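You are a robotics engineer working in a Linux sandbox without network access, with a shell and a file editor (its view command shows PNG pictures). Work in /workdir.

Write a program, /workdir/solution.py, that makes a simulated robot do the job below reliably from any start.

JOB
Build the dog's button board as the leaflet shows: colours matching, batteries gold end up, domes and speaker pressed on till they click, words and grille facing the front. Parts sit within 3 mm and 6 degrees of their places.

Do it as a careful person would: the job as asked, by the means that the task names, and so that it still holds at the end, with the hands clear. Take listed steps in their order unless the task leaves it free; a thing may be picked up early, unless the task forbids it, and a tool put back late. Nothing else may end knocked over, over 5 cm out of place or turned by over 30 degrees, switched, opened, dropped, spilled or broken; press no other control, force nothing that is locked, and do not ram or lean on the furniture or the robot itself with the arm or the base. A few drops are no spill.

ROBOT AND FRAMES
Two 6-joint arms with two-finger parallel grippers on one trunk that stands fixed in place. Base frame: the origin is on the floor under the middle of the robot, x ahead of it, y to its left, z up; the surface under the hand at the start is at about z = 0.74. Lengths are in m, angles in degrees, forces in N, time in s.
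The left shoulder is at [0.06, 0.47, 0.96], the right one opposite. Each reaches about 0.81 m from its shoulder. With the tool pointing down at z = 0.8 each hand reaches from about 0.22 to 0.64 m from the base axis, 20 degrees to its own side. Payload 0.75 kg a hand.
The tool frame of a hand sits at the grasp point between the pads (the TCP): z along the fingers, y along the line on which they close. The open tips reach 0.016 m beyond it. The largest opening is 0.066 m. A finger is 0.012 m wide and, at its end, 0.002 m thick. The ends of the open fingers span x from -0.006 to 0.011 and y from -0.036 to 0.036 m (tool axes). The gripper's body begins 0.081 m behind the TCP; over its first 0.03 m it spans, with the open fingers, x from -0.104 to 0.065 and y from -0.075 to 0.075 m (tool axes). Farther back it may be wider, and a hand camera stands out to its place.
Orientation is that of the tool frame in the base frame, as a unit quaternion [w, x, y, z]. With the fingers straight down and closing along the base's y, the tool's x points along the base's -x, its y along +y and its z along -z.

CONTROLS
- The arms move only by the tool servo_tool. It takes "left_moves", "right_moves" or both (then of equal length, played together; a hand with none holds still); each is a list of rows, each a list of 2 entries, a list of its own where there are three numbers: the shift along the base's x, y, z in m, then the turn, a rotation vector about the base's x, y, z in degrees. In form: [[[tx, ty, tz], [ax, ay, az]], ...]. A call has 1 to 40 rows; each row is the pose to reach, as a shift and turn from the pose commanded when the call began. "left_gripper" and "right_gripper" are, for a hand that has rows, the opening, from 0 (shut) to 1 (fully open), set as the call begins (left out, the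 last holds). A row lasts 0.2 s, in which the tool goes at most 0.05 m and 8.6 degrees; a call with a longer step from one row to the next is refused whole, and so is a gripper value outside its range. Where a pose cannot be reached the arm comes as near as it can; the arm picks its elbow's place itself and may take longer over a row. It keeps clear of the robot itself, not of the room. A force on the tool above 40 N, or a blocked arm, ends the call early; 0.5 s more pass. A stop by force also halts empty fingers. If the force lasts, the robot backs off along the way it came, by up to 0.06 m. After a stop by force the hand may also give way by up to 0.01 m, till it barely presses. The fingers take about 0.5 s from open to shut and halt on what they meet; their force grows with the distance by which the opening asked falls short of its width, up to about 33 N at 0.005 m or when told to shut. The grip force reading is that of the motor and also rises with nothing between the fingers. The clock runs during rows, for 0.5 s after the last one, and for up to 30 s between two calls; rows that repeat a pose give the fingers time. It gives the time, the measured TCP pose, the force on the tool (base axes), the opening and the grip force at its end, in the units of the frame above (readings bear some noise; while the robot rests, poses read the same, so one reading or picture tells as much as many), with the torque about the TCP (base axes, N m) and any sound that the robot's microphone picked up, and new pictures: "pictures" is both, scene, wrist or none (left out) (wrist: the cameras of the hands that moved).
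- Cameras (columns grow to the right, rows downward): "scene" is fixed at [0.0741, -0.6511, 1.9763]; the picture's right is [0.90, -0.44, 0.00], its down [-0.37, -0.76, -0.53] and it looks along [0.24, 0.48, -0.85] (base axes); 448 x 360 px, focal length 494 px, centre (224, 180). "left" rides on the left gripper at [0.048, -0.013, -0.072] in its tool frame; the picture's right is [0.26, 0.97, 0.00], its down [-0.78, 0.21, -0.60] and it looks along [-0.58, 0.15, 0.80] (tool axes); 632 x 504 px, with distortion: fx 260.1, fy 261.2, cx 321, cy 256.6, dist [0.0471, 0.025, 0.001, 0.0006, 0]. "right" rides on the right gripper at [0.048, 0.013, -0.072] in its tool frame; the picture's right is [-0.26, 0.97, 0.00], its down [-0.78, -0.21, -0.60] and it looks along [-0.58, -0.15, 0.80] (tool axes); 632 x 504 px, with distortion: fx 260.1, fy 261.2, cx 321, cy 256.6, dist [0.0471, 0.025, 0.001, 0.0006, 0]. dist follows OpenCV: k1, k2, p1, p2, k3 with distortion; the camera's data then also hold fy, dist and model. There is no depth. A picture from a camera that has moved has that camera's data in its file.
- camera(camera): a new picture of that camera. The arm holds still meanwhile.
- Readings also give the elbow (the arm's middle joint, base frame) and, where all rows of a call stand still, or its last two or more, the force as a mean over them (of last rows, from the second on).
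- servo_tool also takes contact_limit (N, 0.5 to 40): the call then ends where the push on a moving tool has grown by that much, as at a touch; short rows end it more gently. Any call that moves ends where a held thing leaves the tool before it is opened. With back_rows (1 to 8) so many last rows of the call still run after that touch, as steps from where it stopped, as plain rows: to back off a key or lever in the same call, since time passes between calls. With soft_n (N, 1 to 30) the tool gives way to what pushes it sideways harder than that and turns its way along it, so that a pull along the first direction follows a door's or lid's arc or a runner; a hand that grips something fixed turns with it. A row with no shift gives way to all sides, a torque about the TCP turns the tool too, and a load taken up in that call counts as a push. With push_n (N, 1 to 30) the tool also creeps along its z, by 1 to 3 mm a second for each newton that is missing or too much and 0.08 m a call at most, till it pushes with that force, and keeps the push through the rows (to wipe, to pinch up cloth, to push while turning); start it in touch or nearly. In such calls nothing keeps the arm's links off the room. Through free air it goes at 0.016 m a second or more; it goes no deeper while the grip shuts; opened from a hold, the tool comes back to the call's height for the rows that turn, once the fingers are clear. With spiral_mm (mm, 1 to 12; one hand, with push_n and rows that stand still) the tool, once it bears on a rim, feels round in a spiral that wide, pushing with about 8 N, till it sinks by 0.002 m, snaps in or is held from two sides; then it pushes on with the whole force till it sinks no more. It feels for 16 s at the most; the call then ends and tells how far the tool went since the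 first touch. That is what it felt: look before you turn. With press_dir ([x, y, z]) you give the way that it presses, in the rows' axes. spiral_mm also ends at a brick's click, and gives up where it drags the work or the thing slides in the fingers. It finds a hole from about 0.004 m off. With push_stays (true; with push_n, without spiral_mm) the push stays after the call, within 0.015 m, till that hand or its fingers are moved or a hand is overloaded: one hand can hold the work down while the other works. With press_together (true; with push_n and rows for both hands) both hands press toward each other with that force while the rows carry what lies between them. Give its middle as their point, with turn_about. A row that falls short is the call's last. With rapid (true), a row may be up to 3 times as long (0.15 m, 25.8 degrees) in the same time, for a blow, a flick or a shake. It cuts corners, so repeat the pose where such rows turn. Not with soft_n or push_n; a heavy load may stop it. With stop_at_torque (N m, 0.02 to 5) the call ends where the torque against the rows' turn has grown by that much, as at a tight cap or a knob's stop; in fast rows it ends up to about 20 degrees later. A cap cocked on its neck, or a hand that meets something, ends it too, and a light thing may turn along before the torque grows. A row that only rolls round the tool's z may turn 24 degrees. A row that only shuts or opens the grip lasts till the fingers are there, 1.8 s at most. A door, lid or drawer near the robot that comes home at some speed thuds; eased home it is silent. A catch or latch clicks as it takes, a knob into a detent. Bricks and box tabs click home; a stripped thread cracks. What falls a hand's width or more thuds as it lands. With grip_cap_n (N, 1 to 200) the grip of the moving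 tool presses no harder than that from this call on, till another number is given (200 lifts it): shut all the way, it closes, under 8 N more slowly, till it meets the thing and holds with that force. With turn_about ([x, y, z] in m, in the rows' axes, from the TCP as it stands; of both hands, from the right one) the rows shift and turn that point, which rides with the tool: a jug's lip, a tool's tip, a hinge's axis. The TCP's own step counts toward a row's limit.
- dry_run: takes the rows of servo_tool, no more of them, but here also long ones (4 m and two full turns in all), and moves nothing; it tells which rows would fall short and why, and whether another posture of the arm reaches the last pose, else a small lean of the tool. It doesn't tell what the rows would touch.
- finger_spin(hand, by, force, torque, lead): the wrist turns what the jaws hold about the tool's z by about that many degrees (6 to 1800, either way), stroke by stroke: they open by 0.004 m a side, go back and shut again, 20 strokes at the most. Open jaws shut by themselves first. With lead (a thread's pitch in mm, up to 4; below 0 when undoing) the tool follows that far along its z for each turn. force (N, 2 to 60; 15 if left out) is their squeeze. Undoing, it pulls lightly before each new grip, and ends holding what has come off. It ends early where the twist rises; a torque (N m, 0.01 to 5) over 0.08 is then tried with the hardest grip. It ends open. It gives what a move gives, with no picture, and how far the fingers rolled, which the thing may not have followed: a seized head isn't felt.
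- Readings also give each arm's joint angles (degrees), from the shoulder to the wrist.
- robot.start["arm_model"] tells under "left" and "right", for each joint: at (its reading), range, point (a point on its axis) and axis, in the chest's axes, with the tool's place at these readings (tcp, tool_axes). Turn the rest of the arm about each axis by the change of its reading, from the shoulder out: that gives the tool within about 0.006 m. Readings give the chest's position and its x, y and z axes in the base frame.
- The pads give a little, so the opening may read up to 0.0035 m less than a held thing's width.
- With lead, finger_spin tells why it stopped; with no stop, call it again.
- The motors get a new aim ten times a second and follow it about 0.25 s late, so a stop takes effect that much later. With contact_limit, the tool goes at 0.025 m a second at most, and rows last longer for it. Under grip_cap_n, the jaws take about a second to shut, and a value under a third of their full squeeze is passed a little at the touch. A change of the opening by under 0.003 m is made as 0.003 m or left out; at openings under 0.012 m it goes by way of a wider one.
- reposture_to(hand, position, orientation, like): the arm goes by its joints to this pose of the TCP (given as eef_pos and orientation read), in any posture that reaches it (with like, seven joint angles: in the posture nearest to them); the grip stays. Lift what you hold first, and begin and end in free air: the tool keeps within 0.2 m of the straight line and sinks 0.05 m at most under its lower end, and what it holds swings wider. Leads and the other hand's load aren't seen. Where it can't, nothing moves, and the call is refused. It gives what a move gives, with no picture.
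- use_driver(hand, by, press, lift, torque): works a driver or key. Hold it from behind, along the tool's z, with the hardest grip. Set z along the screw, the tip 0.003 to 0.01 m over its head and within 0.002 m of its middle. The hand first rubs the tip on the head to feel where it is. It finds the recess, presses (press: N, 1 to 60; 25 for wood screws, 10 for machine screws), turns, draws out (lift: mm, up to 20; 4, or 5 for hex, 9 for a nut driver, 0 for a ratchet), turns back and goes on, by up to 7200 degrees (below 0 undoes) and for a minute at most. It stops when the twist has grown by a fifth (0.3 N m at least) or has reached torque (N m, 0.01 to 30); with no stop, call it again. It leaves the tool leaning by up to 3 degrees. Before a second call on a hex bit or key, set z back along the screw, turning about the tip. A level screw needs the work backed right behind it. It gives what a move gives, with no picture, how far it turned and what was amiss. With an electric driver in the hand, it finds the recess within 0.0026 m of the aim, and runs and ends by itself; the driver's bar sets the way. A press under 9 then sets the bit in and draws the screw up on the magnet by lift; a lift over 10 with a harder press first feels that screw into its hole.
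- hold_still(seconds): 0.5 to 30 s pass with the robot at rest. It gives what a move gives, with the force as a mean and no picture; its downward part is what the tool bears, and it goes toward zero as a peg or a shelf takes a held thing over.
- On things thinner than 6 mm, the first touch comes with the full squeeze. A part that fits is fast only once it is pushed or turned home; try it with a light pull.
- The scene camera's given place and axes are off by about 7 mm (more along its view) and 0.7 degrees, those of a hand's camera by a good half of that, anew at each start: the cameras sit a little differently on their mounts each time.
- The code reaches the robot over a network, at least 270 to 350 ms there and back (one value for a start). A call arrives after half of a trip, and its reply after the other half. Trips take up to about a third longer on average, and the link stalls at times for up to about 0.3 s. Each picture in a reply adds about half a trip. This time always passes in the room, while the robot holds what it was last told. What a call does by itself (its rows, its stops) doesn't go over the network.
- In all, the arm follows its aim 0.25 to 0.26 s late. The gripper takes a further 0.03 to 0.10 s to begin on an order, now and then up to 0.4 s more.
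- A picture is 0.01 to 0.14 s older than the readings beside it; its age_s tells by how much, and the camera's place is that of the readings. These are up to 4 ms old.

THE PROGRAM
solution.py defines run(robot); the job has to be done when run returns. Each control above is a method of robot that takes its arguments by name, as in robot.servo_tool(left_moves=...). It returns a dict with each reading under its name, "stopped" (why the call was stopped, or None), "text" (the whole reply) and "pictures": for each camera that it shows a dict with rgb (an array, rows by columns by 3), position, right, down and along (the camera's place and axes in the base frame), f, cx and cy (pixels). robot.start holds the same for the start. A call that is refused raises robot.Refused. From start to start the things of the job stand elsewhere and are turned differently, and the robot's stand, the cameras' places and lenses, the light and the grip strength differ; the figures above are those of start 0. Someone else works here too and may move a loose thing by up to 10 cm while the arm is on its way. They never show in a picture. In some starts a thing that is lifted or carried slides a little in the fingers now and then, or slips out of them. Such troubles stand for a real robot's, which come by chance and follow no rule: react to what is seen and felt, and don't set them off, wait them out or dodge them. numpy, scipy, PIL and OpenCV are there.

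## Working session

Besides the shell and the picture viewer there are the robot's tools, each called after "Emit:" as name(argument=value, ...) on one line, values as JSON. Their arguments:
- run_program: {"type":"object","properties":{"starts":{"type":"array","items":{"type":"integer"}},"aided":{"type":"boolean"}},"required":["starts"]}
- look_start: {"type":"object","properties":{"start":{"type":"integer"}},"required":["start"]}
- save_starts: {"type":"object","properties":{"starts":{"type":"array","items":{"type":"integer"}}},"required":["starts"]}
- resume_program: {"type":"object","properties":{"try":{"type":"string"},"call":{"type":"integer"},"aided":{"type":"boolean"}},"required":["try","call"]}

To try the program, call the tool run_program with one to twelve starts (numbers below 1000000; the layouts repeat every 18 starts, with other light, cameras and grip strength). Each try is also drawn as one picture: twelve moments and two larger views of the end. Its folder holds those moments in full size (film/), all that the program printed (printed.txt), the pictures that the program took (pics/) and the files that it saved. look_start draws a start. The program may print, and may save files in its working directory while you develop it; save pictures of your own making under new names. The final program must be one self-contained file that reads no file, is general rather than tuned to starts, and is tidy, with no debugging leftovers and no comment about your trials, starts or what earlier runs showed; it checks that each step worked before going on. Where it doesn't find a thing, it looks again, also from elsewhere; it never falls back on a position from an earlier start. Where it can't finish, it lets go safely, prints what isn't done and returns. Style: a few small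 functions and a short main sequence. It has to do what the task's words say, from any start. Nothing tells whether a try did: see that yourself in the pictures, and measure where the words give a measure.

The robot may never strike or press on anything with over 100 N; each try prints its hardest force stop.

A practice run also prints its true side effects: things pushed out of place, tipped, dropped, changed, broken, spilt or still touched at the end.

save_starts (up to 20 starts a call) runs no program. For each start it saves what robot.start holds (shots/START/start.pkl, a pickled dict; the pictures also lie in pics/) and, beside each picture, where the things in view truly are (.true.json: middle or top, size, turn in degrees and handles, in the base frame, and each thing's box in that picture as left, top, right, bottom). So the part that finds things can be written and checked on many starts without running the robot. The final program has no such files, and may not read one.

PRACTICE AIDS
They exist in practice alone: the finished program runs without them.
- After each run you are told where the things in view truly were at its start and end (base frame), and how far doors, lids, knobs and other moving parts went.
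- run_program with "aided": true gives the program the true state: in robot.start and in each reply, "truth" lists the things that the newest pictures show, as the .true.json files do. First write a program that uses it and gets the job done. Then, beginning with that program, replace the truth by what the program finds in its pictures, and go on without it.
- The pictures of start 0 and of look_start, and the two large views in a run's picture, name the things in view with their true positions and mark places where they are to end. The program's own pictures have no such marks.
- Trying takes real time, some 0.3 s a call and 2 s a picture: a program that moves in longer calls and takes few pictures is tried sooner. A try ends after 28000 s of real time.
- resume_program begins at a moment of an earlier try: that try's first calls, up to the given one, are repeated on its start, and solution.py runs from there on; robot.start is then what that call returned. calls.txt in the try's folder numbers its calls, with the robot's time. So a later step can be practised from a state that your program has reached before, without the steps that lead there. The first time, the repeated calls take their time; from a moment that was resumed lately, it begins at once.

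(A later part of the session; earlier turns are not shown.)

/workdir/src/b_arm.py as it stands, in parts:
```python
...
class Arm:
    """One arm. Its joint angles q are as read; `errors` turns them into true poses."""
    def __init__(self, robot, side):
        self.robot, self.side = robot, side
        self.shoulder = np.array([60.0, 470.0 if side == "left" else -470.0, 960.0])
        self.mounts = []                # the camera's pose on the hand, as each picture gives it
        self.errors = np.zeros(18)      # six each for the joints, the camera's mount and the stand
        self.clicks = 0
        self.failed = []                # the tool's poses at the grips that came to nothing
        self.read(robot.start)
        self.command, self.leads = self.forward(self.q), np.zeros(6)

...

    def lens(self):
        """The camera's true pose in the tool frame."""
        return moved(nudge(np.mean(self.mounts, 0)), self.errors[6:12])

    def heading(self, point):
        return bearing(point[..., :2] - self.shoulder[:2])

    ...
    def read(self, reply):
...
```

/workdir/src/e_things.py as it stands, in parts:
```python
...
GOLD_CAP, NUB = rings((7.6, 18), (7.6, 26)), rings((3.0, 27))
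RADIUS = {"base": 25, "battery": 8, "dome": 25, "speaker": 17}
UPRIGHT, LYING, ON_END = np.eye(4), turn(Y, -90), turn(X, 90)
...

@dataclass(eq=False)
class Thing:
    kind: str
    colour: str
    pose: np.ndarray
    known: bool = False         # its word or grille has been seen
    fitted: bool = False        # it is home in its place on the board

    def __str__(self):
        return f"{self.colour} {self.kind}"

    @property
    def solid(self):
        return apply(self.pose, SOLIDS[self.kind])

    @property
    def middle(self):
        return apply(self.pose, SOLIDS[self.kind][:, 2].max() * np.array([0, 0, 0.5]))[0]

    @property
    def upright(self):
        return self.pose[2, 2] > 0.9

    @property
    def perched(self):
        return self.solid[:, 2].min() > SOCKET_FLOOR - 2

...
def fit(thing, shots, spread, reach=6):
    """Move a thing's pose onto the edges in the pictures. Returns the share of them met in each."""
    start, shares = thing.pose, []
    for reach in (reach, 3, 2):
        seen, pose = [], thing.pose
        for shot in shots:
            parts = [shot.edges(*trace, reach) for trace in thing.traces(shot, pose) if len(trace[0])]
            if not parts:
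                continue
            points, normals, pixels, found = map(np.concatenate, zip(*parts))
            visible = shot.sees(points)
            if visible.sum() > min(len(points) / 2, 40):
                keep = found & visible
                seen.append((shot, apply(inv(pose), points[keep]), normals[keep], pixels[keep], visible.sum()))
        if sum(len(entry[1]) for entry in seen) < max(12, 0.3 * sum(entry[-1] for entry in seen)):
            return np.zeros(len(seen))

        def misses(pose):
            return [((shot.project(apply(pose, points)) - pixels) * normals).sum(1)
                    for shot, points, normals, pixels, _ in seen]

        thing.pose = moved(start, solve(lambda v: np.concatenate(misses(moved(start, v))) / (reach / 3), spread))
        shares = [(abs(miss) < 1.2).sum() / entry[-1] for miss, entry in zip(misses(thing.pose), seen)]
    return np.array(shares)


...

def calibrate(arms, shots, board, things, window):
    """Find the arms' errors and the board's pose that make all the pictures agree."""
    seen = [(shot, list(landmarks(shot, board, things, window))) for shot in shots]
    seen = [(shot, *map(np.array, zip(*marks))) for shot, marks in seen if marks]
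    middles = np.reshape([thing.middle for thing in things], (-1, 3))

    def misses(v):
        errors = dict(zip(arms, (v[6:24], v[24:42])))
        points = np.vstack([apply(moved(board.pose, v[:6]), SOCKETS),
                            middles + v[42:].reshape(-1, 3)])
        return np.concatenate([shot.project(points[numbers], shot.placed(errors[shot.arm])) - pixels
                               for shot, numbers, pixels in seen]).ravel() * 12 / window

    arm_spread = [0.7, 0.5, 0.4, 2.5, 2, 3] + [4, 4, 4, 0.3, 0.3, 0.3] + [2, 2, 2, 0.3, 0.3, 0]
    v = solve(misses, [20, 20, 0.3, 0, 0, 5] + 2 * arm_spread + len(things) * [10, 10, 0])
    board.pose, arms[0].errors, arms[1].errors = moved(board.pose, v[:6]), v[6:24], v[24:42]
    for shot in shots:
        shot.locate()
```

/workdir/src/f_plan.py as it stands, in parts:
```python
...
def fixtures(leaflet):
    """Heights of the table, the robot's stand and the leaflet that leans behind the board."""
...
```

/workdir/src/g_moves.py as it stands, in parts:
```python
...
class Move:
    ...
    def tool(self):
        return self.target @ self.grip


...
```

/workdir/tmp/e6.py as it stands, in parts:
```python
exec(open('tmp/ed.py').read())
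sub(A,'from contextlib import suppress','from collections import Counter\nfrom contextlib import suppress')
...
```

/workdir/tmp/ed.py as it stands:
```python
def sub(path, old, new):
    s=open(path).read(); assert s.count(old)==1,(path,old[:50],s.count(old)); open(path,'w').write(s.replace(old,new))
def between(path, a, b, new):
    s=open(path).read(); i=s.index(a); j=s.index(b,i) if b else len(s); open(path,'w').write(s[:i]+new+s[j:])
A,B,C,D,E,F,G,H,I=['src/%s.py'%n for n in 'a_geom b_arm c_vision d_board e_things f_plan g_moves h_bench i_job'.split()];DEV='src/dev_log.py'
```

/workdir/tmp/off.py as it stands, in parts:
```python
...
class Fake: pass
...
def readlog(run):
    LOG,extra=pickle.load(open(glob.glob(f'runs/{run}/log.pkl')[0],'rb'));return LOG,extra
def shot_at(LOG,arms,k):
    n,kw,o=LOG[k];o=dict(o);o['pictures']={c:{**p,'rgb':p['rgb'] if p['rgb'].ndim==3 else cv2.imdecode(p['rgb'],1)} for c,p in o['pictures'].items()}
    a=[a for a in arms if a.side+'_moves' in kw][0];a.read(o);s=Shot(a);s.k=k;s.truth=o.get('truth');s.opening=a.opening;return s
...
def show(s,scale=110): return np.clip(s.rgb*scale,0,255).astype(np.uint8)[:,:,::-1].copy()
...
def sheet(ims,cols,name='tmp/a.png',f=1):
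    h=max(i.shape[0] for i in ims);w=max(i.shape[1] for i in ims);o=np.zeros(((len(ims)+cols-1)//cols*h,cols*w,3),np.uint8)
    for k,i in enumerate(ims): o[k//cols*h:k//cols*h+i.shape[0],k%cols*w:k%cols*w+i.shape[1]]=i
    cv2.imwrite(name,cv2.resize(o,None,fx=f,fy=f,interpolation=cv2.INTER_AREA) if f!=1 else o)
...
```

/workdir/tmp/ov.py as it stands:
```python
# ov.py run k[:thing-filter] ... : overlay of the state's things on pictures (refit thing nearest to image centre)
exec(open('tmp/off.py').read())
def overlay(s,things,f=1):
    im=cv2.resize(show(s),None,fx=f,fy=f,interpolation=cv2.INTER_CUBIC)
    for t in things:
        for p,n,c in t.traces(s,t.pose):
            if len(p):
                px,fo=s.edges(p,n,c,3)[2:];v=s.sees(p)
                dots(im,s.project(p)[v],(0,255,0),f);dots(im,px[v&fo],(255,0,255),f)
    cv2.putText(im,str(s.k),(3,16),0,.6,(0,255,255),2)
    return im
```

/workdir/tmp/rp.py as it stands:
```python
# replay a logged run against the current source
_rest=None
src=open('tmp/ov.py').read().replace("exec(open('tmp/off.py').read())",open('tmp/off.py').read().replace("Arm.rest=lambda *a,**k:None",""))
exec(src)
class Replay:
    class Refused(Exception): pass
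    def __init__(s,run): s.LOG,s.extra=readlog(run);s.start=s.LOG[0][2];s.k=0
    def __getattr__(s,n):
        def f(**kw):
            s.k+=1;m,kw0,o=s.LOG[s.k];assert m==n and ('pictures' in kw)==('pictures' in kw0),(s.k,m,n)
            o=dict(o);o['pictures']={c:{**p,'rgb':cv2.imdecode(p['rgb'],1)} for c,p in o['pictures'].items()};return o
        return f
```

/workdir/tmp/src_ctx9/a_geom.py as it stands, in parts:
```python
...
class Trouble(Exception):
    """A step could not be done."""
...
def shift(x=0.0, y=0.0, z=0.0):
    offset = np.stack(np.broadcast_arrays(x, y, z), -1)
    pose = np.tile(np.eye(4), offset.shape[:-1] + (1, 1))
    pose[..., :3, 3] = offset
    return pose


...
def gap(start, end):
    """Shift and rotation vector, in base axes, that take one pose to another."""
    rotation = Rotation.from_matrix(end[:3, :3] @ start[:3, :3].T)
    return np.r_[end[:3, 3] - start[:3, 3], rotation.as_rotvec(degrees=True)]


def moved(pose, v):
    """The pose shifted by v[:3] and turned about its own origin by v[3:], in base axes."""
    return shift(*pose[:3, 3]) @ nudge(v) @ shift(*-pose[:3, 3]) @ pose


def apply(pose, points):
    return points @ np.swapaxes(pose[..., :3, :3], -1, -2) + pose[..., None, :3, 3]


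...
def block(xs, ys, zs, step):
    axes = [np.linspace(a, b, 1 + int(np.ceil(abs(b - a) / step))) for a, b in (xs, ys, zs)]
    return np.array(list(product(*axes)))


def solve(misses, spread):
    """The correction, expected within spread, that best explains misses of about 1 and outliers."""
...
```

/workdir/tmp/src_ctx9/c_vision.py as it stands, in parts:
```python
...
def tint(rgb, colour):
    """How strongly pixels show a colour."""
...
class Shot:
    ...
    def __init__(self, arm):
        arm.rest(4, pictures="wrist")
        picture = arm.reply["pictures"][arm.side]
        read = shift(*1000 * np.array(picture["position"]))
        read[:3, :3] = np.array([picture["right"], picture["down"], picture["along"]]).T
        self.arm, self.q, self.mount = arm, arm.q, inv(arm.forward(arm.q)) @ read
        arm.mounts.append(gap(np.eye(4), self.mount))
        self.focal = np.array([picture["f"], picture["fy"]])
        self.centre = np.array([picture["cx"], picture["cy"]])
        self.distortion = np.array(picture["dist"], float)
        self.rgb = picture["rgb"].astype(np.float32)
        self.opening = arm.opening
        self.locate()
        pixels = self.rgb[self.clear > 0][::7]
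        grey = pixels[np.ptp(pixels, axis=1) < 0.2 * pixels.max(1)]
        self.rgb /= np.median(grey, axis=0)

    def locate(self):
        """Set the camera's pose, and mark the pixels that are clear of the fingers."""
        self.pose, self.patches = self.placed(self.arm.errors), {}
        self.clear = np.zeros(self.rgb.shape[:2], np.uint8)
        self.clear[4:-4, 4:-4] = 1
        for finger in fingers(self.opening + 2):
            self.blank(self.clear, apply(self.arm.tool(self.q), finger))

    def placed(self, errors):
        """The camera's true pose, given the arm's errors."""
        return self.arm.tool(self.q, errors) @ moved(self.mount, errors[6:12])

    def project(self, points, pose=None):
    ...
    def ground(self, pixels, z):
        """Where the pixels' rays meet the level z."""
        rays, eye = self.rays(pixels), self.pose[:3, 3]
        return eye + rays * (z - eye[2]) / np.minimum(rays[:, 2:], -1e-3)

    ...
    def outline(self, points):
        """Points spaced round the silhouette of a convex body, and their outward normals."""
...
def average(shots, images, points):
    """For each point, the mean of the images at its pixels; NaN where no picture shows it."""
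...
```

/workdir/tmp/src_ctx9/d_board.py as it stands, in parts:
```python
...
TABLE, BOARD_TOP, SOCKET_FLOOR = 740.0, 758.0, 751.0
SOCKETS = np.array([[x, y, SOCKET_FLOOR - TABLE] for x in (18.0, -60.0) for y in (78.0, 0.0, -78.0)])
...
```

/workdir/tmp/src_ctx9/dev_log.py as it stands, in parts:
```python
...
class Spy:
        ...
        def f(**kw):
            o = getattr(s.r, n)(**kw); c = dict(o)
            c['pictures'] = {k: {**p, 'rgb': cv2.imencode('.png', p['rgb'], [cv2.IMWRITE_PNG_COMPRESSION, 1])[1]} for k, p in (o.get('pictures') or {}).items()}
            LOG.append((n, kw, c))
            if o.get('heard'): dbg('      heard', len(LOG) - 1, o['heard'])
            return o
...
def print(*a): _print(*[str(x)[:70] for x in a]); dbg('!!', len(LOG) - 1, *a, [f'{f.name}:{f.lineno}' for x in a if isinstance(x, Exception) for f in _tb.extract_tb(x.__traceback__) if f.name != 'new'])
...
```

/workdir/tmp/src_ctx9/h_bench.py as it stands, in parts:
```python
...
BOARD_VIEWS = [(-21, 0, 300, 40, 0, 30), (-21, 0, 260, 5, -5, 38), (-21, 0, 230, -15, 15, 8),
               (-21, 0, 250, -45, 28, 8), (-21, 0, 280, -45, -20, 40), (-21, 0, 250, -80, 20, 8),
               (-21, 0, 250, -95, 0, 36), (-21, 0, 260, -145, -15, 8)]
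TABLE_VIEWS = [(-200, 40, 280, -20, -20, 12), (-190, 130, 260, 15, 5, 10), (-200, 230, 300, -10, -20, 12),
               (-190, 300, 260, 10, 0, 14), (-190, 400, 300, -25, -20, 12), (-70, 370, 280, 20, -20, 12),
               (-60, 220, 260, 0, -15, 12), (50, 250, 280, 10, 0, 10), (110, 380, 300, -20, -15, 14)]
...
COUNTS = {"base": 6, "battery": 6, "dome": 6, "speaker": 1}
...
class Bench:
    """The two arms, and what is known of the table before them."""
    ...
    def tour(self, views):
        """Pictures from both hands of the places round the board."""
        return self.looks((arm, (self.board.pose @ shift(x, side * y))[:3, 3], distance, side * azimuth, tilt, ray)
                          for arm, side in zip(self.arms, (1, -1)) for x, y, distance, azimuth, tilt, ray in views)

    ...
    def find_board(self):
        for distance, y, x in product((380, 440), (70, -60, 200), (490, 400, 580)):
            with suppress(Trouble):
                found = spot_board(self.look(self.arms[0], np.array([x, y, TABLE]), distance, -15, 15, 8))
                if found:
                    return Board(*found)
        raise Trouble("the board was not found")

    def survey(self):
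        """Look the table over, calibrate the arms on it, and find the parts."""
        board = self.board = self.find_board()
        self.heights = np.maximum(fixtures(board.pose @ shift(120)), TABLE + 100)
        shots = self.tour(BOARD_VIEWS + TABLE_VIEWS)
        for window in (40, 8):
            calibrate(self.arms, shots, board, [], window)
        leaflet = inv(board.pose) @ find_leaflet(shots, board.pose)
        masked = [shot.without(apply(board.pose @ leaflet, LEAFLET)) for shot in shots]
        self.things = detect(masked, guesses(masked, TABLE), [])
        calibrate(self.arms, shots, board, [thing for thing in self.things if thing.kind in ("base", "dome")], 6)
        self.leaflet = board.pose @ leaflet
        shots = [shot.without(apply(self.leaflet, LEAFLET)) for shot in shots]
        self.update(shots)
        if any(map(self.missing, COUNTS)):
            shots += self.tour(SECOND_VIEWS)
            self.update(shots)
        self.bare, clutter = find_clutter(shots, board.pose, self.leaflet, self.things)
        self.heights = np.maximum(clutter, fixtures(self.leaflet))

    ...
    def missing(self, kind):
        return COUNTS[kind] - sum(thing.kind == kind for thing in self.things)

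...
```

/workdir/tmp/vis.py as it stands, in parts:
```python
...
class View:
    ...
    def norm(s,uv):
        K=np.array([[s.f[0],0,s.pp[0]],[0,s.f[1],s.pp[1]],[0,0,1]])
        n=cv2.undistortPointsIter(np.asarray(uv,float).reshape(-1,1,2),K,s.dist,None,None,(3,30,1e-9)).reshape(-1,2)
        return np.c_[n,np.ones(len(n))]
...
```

```bash
cd /workdir && python3 - <<'E'
exec(open('tmp/ed.py').read())
sub(B,'''        self.mounts = []                # the camera's pose on the hand, as each picture gives it
''','')
between(B,'    def lens(self):','    def heading','')
sub(C,'''        arm.mounts.append(gap(np.eye(4), self.mount))
''','')
sub(E,'''def calibrate(arms, shots, board, things, window):
    """Find the arms' errors and the board's pose that make all the pictures agree."""
''','''@dataclass
class Fingertips:
    pose: np.ndarray

    def traces(self, shot, pose):
        for side in (-1, 1):
            points, normals = shot.outline(apply(pose, TIP_FACE + [0, side * shot.opening / 2, 0]))
            own = apply(inv(pose), points)
            end = (own[:, Z] > 3) & (own[:, X] < 6) & (norm((own - TIP_FACE[1])[:, [X, Z]], axis=1) > 2)
            yield points[end], normals[end], "white"


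def lens_shift(arm, shots):
    """How far a hand's camera sits from its given place, by the fingertips in the mean of its pictures."""
    shots = [shot for shot in shots if shot.arm is arm]
    mean = copy(shots[-1])
    mean.rgb = sum(np.minimum(shot.rgb.max(-1), 1.3) for shot in shots)[..., None].repeat(3, -1) / len(shots)
    mean.clear, tool = np.ones_like(mean.clear), arm.tool(mean.q)
    tips = Fingertips(tool)
    found = fit(tips, [mean], (4, 4, 4, 0, 0, 0), 12).sum() > 0.7
    return arm.errors[6:9] - found * (inv(tool) @ tips.pose)[:3, 3]


def calibrate(arms, shots, board, things, window, by_fingers=False):
    """Find the arms' errors and the board's pose that make all the pictures agree."""
''')
between(E,'''    def misses(v):
        errors = dict(zip(arms''','''    for shot in shots:
        shot.locate()''','''    expected = np.zeros((2, 18))
    if by_fingers:
        expected[:, 6:9] = [lens_shift(arm, shots) for arm in arms]

    def misses(v):
        errors = dict(zip(arms, expected + v[6:42].reshape(2, 18)))
        points = np.vstack([apply(moved(board.pose, v[:6]), SOCKETS), middles + v[42:].reshape(-1, 3)])
        return np.concatenate([shot.project(points[numbers], shot.placed(errors[shot.arm])) - pixels
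                               for shot, numbers, pixels in seen]).ravel() * 12 / window

    joints, stand = [0.7, 0.5, 0.4, 2.5, 2, 3], [2, 2, 2, 0.3, 0.3, 0]
    mount = 3 * [0.25 if by_fingers else 4] + 3 * [0.3]
    v = solve(misses, [20, 20, 0.3, 0, 0, 5] + 2 * (joints + mount + stand) + len(things) * [10, 10, 0])
    board.pose = moved(board.pose, v[:6])
    arms[0].errors, arms[1].errors = expected + v[6:42].reshape(2, 18)
''')
sub(E,'''RADIUS = {''','''TIP_FACE = np.array([[8, 0, 16], [-1.6, 0, 16], [-4.2, 0, 0], [13, 0, 0]])      # a finger's end, from inside
RADIUS = {''')
sub(H,'''        calibrate(self.arms, shots, board, [thing for thing in self.things if thing.kind in ("base", "dome")], 6)
''','''        rounds = [thing for thing in self.things if thing.kind in ("base", "dome")]
        calibrate(self.arms, shots, board, rounds, 6, by_fingers=True)
''')
E
cat > tmp/z12.py <<'E'
exec(open('tmp/rp.py').read())
r=Replay('033_start47');b=Bench(r)
board=b.board=b.find_board();print(r.k,board.pose[:3,3])
b.heights=np.maximum(fixtures(board.pose@shift(120)),TABLE+100)
shots=b.tour(BOARD_VIEWS+TABLE_VIEWS)
for w in(40,8): calibrate(b.arms,shots,board,[],w)
print(len(shots),board.pose[:3,3],[a.errors for a in b.arms])
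xs,ys=np.arange(104,220),np.arange(-300,301,4)
points=apply(board.pose,np.array(list(product(xs,ys,[0]))))
light=average(shots,[tint(s.rgb,'white') for s in shots],points).reshape(len(xs),-1)
print(light[:60:3,[50,60,75,90,100]].T.round(2)*10)
im=cv2.resize(np.uint8(np.nan_to_num(light)*120),(604*2,232),interpolation=0)
sheet([show(s) for s in shots[:3]+shots[17:20]],3,f=.64);a=cv2.imread('tmp/a.png');cv2.imwrite('tmp/a.png',np.vstack([a[:,:1208],cv2.cvtColor(im,8)]))
E
python3 tmp/z12.py
```

```text
7 [453.2 -21.5 740. ]
34 [461.9  -4.9 740. ] [array([-0.6,  0.3, -0.1,  2. ,  1.4, -4. , -0.4, -4.1,  4. , -0. , -0.1, -0. , -0. , -0.9, -0.1,  0.1,  0. ,  0. ]), array([ 0.5,  0.2, -0.3, -1.5,  1.6, -2. ,  4. ,  0.7, -4.7, -0.1, -0.3, -0. ,  0. ,  0.9, -0.1, -0.1, -0. ,  0. ])]
[[ 4.9  4.8  4.8  4.8  5.   5.3  5.8  5.6  4.6  5.1  7.9  9.7 10.1  9.7 10.2  9.9  7.9  6.2  4.   2.3]
 [ 4.4  4.7  4.7  4.6  4.5  4.8  5.1  4.9  4.1  4.1  7.3  9.6 10.1 10.   9.6  9.6 10.  10.1 10.1 10.6]
 [ 2.5  2.2  2.5  3.1  4.   4.7  5.4  5.4  4.7  4.2  6.8 10.3 11.2 10.9 11.1 11.5 12.4 12.6 12.8 12.9]
 [ 4.5  4.4  4.6  4.8  4.8  5.1  5.7  5.9  5.1  4.1  6.3 10.1 11.3 11.3 11.6 11.9 12.6 12.9 13.1 13.1]
 [ 4.6  4.4  4.5  4.8  4.8  5.1  5.8  5.6  5.   4.2  6.2  9.9 11.1 11.  10.2  9.   9.2  9.6 10.  10.2]]
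```

View /workdir/tmp/a.png

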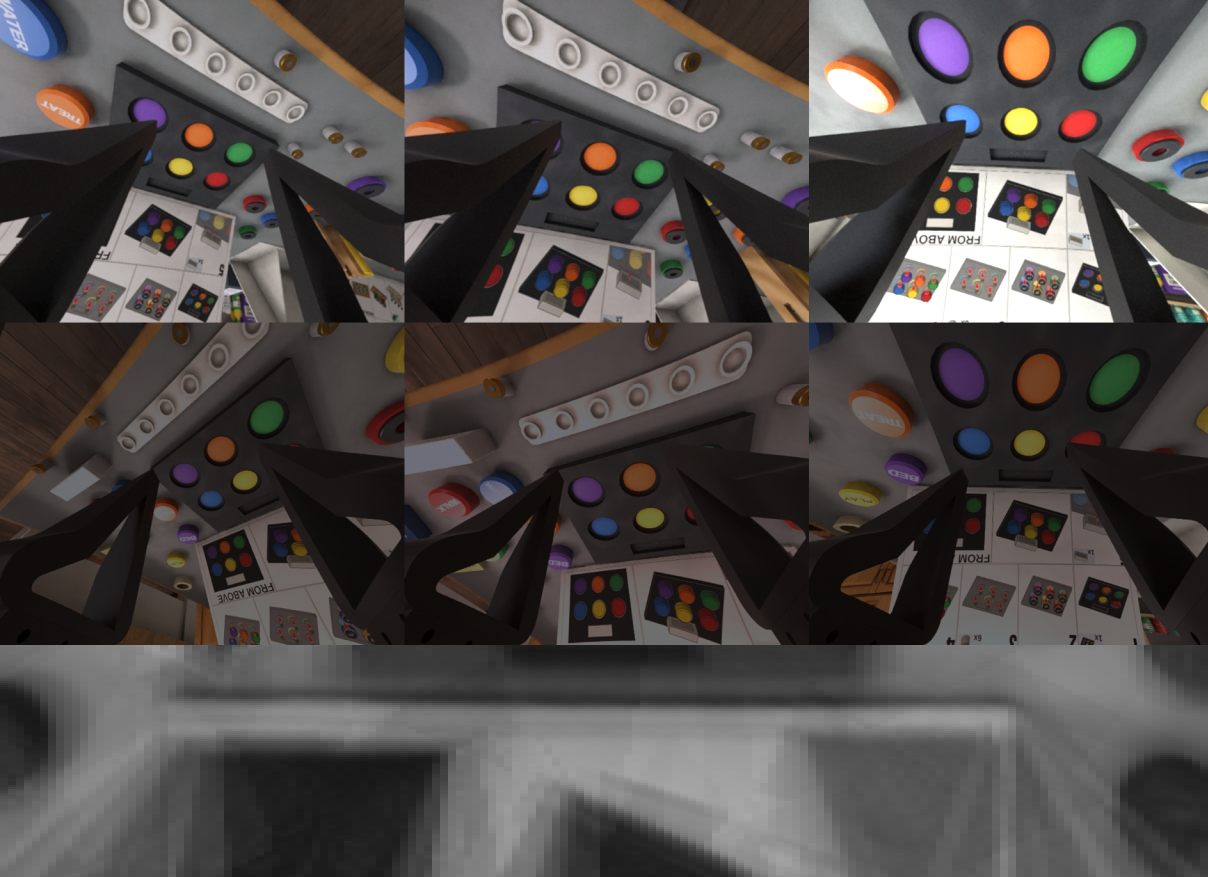

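```bash
cd /workdir && cat > tmp/z13.py <<'E'
exec(open('tmp/off.py').read())
np.set_printoptions(precision=2)
rows=[]
for run in sys.argv[1:]:
    LOG,_=readlog(run);r=Fake();r.start=LOG[0][2];arms=[Arm(r,s) for s in('left','right')]
    ks=[k for k in range(1,len(LOG)) if LOG[k][2].get('pictures')][:36]
    R={'left':[],'right':[]}
    for k in ks:
        s=shot_at(LOG,arms,k);raw=cv2.imdecode(LOG[k][2]['pictures'][s.arm.side]['rgb'],1).astype(np.float32)
        g=raw[200,300]/np.maximum(s.rgb[200,300],1e-6) if raw[200,300].min()>0 else np.full(3,np.nan)
        v,u=np.mgrid[8:500:6,8:628:6];px=np.c_[u.ravel(),v.ravel()];P=s.ground(px,TABLE);c=raw[px[:,1],px[:,0]];cl=s.clear[px[:,1],px[:,0]]>0
        t=cl&(P[:,0]>260)&(P[:,0]<560)&(abs(P[:,1])<450)
        tab=np.median(c[t],0) if t.any() else np.full(3,np.nan);f=np.median(c[~cl],0);al=np.median(c[cl]/(c[cl][:,1:2]+1),0)
        R[s.arm.side].append(np.r_[tab[1],tab[[0,2]]/tab[1],g[1]/tab[1],g[[0,2]]/g[1],f[[0,2]]/f[1],al[[0,2]]])
    for side,v in R.items():
        v=np.array(v);print(run[4:],side[0],'table',np.nanmedian(v[:,:3],0),'level ratio',np.nanpercentile(v[:,3],[0,50,100]),'used',np.nanmedian(v[:,4:6],0),'fingers',np.median(v[:,6:8],0),v[:,6:8].std(0),'all',np.median(v[:,8:],0),v[:,8:].std(0))
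E
python3 tmp/z13.py 033_start{47,40,58,63,25,34} 028_start{18,19,21,23,28,30,31} | sed 's/  */ /g'
```

```text
start47 l table [108. 1. 0.95] level ratio [0.69 1.02 1.24] used [0.99 0.97] fingers [1.03 0.97] [0.02 0.01] all [0.99 0.96] [0.01 0.01]
start47 r table [125. 1.17 0.84] level ratio [0.88 1.82 2.93] used [1.07 0.9 ] fingers [1.27 0.83] [0.04 0.03] all [1.17 0.84] [0.03 0.02]
start40 l table [100. 1.05 0.87] level ratio [0.62 1.05 1.51] used [1.06 0.94] fingers [1.11 0.93] [0.02 0.02] all [1.06 0.93] [0.02 0.01]
start40 r table [102. 1.08 0.88] level ratio [0.77 1.07 1.66] used [1.05 0.94] fingers [1.11 0.92] [0.02 0.02] all [1.05 0.93] [0.04 0.03]
start58 l table [134. 0.95 0.9 ] level ratio [0.81 1.03 1.28] used [0.95 0.95] fingers [0.97 0.97] [0.02 0.02] all [0.95 0.95] [0.01 0.01]
start58 r table [133. 1.03 0.88] level ratio [0.79 1.05 1.59] used [1.01 0.91] fingers [1.03 0.92] [0.02 0.01] all [1.01 0.91] [0.03 0.02]
start63 l table [138.5 1.02 0.83] level ratio [0.61 1.01 1.42] used [1.02 0.89] fingers [1.06 0.89] [0.02 0.01] all [1.02 0.88] [0.01 0.01]
start63 r table [124. 1.09 0.84] level ratio [0.67 1.06 1.53] used [1.04 0.89] fingers [1.08 0.89] [0.02 0.01] all [1.04 0.88] [0.03 0.02]
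start25 l table [134. 1.01 0.89] level ratio [0.71 1.02 1.41] used [1.01 0.95] fingers [1.07 0.94] [0.02 0.01] all [1.01 0.93] [0.01 0.01]
start25 r table [123. 1.07 0.9 ] level ratio [0.58 1.06 1.5 ] used [1.03 0.94] fingers [1.1 0.92] [0.02 0.02] all [1.04 0.93] [0.02 0.03]
start34 l table [134.5 1.03 0.89] level ratio [0.68 1. 1.3 ] used [1.03 0.93] fingers [1.09 0.93] [0.01 0.01] all [1.03 0.93] [0.01 0.01]
start34 r table [122. 0.99 0.9 ] level ratio [0.65 1.02 1.4 ] used [0.99 0.95] fingers [1.04 0.95] [0.02 0.02] all [0.99 0.95] [0.02 0.02]
start18 l table [121. 1.02 0.89] level ratio [0.63 1.03 1.42] used [0.99 0.95] fingers [1.02 0.96] [0.01 0.02] all [1. 0.94] [0.02 0.01]
start18 r table [147. 1. 0.92] level ratio [0.75 1.03 1.44] used [0.99 0.97] fingers [1.05 0.96] [0.02 0.03] all [1. 0.96] [0.02 0.03]
start19 l table [124. 1.03 0.92] level ratio [0.85 0.98 1.27] used [1.03 0.99] fingers [1.07 1. ] [0.01 0.02] all [1.04 0.98] [0.03 0.02]
start19 r table [105. 1.02 0.93] level ratio [0.55 1.03 1.64] used [0.99 0.99] fingers [1.03 1. ] [0.02 0.02] all [1. 0.99] [0.03 0.03]
start21 l table [100. 1.02 0.91] level ratio [0.56 1.05 1.45] used [1.02 0.94] fingers [1.06 0.92] [0.01 0.01] all [1.02 0.93] [0.01 0.01]
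start21 r table [106. 1.05 0.94] level ratio [0.87 1.01 1.65] used [1.02 0.95] fingers [1.06 0.94] [0.02 0.01] all [1.02 0.95] [0.01 0.02]
start23 l table [109. 1.02 0.91] level ratio [0.86 1.03 1.52] used [1.02 0.95] fingers [1.07 0.94] [0.01 0.02] all [1.01 0.94] [0.01 0. ]
start23 r table [118. 1.05 0.93] level ratio [0.62 0.98 1.53] used [1.02 0.95] fingers [1.1 0.93] [0.02 0.02] all [1.02 0.95] [0.01 0.02]
start28 l table [115.5 0.99 0.93] level ratio [0.65 1. 1.37] used [0.98 0.97] fingers [1.02 0.98] [0.02 0.02] all [0.98 0.96] [0.01 0.01]
start28 r table [115. 1.02 0.93] level ratio [0.75 1.03 1.46] used [0.99 0.96] fingers [1.04 0.96] [0.01 0.02] all [0.99 0.95] [0.03 0.03]
start30 l table [148.5 0.96 0.9 ] level ratio [0.69 1.01 1.42] used [0.96 0.96] fingers [1. 0.96] [0.02 0.02] all [0.96 0.96] [0.01 0.01]
start30 r table [126. 1.04 0.91] level ratio [0.63 1.05 1.56] used [1.02 0.95] fingers [1.07 0.93] [0.01 0.01] all [1.02 0.94] [0.02 0.02]
start31 l table [69.5 1.01 0.91] level ratio [0.7 0.99 1.43] used [1.01 0.94] fingers [1.03 0.97] [0.03 0.02] all [1. 0.93] [0.01 0.01]
start31 r table [112. 1. 0.9] level ratio [0.71 1.03 1.51] used [0.99 0.95] fingers [1. 0.97] [0.02 0.02] all [0.98 0.95] [0.02 0.02]
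```

```bash
cd /workdir && python3 - <<'E'
exec(open('tmp/ed.py').read())
sub(C,'''        pixels = self.rgb[self.clear > 0][::7]
        grey = pixels[np.ptp(pixels, axis=1) < 0.2 * pixels.max(1)]
        self.rgb /= np.median(grey, axis=0)
''','''        pixels = self.rgb[::3, ::3] + 1
        self.rgb /= np.median(pixels / pixels[..., 1:2], axis=(0, 1))      # the colour cast, roughly
        pixels = self.rgb[self.clear > 0][::7]
        self.rgb /= np.median(pixels[np.ptp(pixels, axis=1) < 0.2 * pixels.max(1)], axis=0)
''')
E
cat > tmp/sv.py <<'E'
exec(open('tmp/rp.py').read())
np.set_printoptions(precision=1)
for run in sys.argv[1:]:
    r=Replay(run);b=Bench(r);info=[]
    _fit=fit
    def fit(t,s,*a):
        p=t.pose;o=_fit(t,s,*a)
        if isinstance(t,Fingertips): info.append(f'{o.sum():.2f} {(inv(p)@t.pose)[:3,3]}')
        return o
    _fl=find_leaflet
    def find_leaflet(shots,board):
        L=_fl(shots,board);l=average(shots,[tint(s.rgb,'white') for s in shots],apply(L,block((8,8),(-190,190),(0,0),10)))
        info.append(f'leaf {gap(board,L)[[0,1,5]]} {np.percentile(l,[30,60])*10}');return L
    _u=Bench.update
    def u(s,shots):
        _u(s,shots);info.append(str([s.missing(k) for k in COUNTS]))
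        if r.k+3>len(r.LOG) or r.k>=r.extra['states'][0]['k']:
            if any(map(s.missing,COUNTS)): raise Trouble('log ends')
    Bench.update=u
    try: b.survey()
    except (Trouble,AssertionError,IndexError) as e: info.append(repr(e))
    print(run[4:],*info,'stand z',np.array([a.errors[14] for a in b.arms]),flush=True)
    fit=_fit;find_leaflet=_fl;Bench.update=_u
E
(ls runs | grep -E '^033|^029_start(20|33|43|52)|^028_start(18|19|21|22|23|28|30|31)|^027') > tmp/R24; time (cat tmp/R24 | xargs -n 4 -P 2 python3 tmp/sv.py 2>&1 | sed 's/  */ /g')
```

```text
Still running in the background as job /tmp/bash_jobs.1000/3669c0a7cad4 (pid 16414).
```

```bash
cat /tmp/bash_jobs.1000/3669c0a7cad4/std*
```

```text
real	14m25.350s
user	26m16.099s
sys	1m6.637s
start11 leaf [133.1 -4.5 -0.6] [14.9 15.2] 1.00 [ 0.1 -0.2 -1.5] 1.00 [0.5 0.2 0.4] [0, 0, 0, 0] stand z [-0.6 0.1]
start8 leaf [137.4 6.1 -0.3] [15. 15.3] 1.00 [ 0.3 0. -1.7] 1.00 [-0.5 0.2 -0.5] [0, 0, 0, 0] stand z [-0.5 1. ]
start14 leaf [138.9 6.7 -1.1] [17.1 17.4] 0.81 [ 0.6 0.3 -2.7] 1.00 [0. 0.9 0.5] [0, 0, 0, 0] stand z [0.1 0.3]
start9 leaf [130.5 2.8 -0.3] [13. 13.3] 1.00 [ 0.6 -1. -2.5] 1.00 [-1.9 -0.8 -0.5] [0, 0, 0, 0] stand z [1.1 0.3]
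start17 leaf [128.5 4. -0.3] [16. 16.4] 1.00 [ 0.2 0.2 -1.2] 1.00 [0.3 0.2 1.4] [0, 0, 0, 0] stand z [-2.1 -0.9]
start18 leaf [130. -2. 0.] [14.3 14.9] 1.00 [ 0.1 -0. -1.9] 1.00 [-0.2 -0.2 0.8] [0, 0, 0, 0] stand z [0. 0.7]
start6 leaf [130.5 2. 0.3] [14. 14.4] 1.00 [ 0. -0.5 -1. ] 1.00 [0.1 0.5 0.4] [0, 0, 0, 0] stand z [-0.1 0.2]
start19 leaf [149.5 8.2 -0.3] [15.5 16.3] 1.00 [ 0.1 1.4 -1.8] 1.00 [0.3 0.2 0.4] [0, 0, 0, 0] stand z [-0.7 1.1]
start21 leaf [143.1 -6.1 -0.6] [18.4 19.1] 1.00 [ 0.8 -0.8 -1.1] 1.00 [ 0.1 -0.6 -0.4] [0, 0, 0, 0] stand z [-0.7 1. ]
start30 leaf [131. -2.5 0. ] [12.8 13.2] 1.00 [ 0.4 -0.5 -1.3] 0.97 [-1. -1. -0.4] [0, 0, 0, 0] stand z [-0.4 1.8]
start31 leaf [130.5 3. -0.3] [13.7 14. ] 1.00 [ 0.4 0.5 -1. ] 1.00 [0.2 0.5 1.2] [0, 0, 0, 0] stand z [-0.5 0.5]
start22 leaf [129. 8.7 0. ] [13.8 14.6] 1.00 [ 0.2 -0.6 -1. ] 0.00 [0. 0. 0.] [0, 2, 5, 0] Trouble('log ends') stand z [-0.5 0.1]
start20 leaf [147.1 12.7 1.1] [16.4 17.4] 1.00 [ 0.4 0.6 -0.9] 1.00 [-0.4 0.3 0.5] [0, 0, 0, 0] stand z [-0.8 0.1]
start23 leaf [129.5 2.1 -0.3] [14.8 15.4] 1.00 [ 0.7 -0.7 -1.3] 1.00 [-0.6 0.5 1. ] [0, 0, 0, 0] stand z [-0.6 -0.5]
start33 leaf [131.1 -10.7 2. ] [13.5 15. ] 1.00 [ 0.1 -0.7 -2.8] 1.00 [-0.6 -0.6 0.2] [0, 0, 0, 0] stand z [-0.2 0.8]
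start28 leaf [129.2 11.8 0. ] [13.4 13.8] 1.00 [-0.1 0.3 -1.8] 1.00 [-0.4 0. 0.9] [0, 0, 0, 0] stand z [0.1 2.2]
start43 leaf [131. 3.7 0. ] [13.3 14. ] 1.00 [ 0.7 0.3 -1.3] 1.00 [-0.8 -0.4 -0. ] [0, 0, 0, 0] stand z [-0.4 1.1]
start40 leaf [130.9 5.4 0. ] [13.1 13.6] 0.82 [-0.8 -0.8 -3.4] 1.00 [-0.6 0.4 0.5] [0, 0, 0, 0] stand z [-2.4 0.4]
start47 leaf [132.5 -2.5 -0.9] [14.3 14.6] 1.00 [ 0.3 0.2 -1.3] 1.00 [-0.6 0.2 0.6] [0, 0, 0, 0] stand z [-0.1 -0.3]
start52 leaf [130. -1.4 1.1] [14.1 14.3] 1.00 [ 1.5 -0.4 -2.9] 1.00 [0.7 0. 0.8] [0, 0, 0, 0] stand z [0.6 1.1]
start58 leaf [130.9 5.6 0. ] [13.9 14.2] 1.00 [ 0.5 -0.3 -1.8] 1.00 [-0.2 -0.5 0.9] [0, 0, 0, 0] stand z [-0.2 0.2]
start63 AssertionError((68, 'servo_tool', 'reposture_to')) stand z [0. 0.]
start25 leaf [131. 1.5 0. ] [13.5 13.9] 1.00 [ 1. 0.4 -1.5] 1.00 [-0.7 0.3 0.2] [0, 0, 0, 0] stand z [ 0.3 -0.2]
start34 leaf [130.1 0.3 1.1] [13.7 14.3] 1.00 [ 0.6 0.8 -0.7] 1.00 [0.8 0.2 0.2] [0, 0, 0, 0] stand z [0.4 1.5]
```

```bash
cd /workdir; ls; wc -l src/*; cat build.sh; cat tmp/sv.py; cat tmp/rp.py
```

```text
__pycache__
build.sh
pics
runs
shots
solution.py
src
start0
tmp
   103 src/a_geom.py
   214 src/b_arm.py
   166 src/c_vision.py
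    50 src/d_board.py
    81 src/dev_log.py
   317 src/e_things.py
   136 src/f_plan.py
   138 src/g_moves.py
   221 src/h_bench.py
   378 src/i_job.py
    34 src/x1.py
    30 src/x2.py
    63 src/x3.py
    20 src/x4.py
    18 src/x5.py
    35 src/x6.py
    19 src/x7.py
     9 src/x8.py
  2032 total
#!/bin/bash
# ./build.sh            -> the plain program;   ./build.sh a b ... -> with src/a.py src/b.py appended
cd /workdir; cat src/[a-i]_*.py > solution.py
for f in "$@"; do cat src/$f.py >> solution.py; done
python3 -m py_compile solution.py
exec(open('tmp/rp.py').read())
np.set_printoptions(precision=1)
for run in sys.argv[1:]:
    r=Replay(run);b=Bench(r);info=[]
    _fit=fit
    def fit(t,s,*a):
        p=t.pose;o=_fit(t,s,*a)
        if isinstance(t,Fingertips): info.append(f'{o.sum():.2f} {(inv(p)@t.pose)[:3,3]}')
        return o
    _fl=find_leaflet
    def find_leaflet(shots,board):
        L=_fl(shots,board);l=average(shots,[tint(s.rgb,'white') for s in shots],apply(L,block((8,8),(-190,190),(0,0),10)))
        info.append(f'leaf {gap(board,L)[[0,1,5]]} {np.percentile(l,[30,60])*10}');return L
    _u=Bench.update
    def u(s,shots):
        _u(s,shots);info.append(str([s.missing(k) for k in COUNTS]))
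        if r.k+3>len(r.LOG) or r.k>=r.extra['states'][0]['k']:
            if any(map(s.missing,COUNTS)): raise Trouble('log ends')
    Bench.update=u
    try: b.survey()
    except (Trouble,AssertionError,IndexError) as e: info.append(repr(e))
    print(run[4:],*info,'stand z',np.array([a.errors[14] for a in b.arms]),flush=True)
    fit=_fit;find_leaflet=_fl;Bench.update=_u
# replay a logged run against the current source
_rest=None
src=open('tmp/ov.py').read().replace("exec(open('tmp/off.py').read())",open('tmp/off.py').read().replace("Arm.rest=lambda *a,**k:None",""))
exec(src)
class Replay:
    class Refused(Exception): pass
    def __init__(s,run): s.LOG,s.extra=readlog(run);s.start=s.LOG[0][2];s.k=0
    def __getattr__(s,n):
        def f(**kw):
            s.k+=1;m,kw0,o=s.LOG[s.k];assert m==n and ('pictures' in kw)==('pictures' in kw0),(s.k,m,n)
            o=dict(o);o['pictures']={c:{**p,'rgb':cv2.imdecode(p['rgb'],1)} for c,p in o['pictures'].items()};return o
        return f
```

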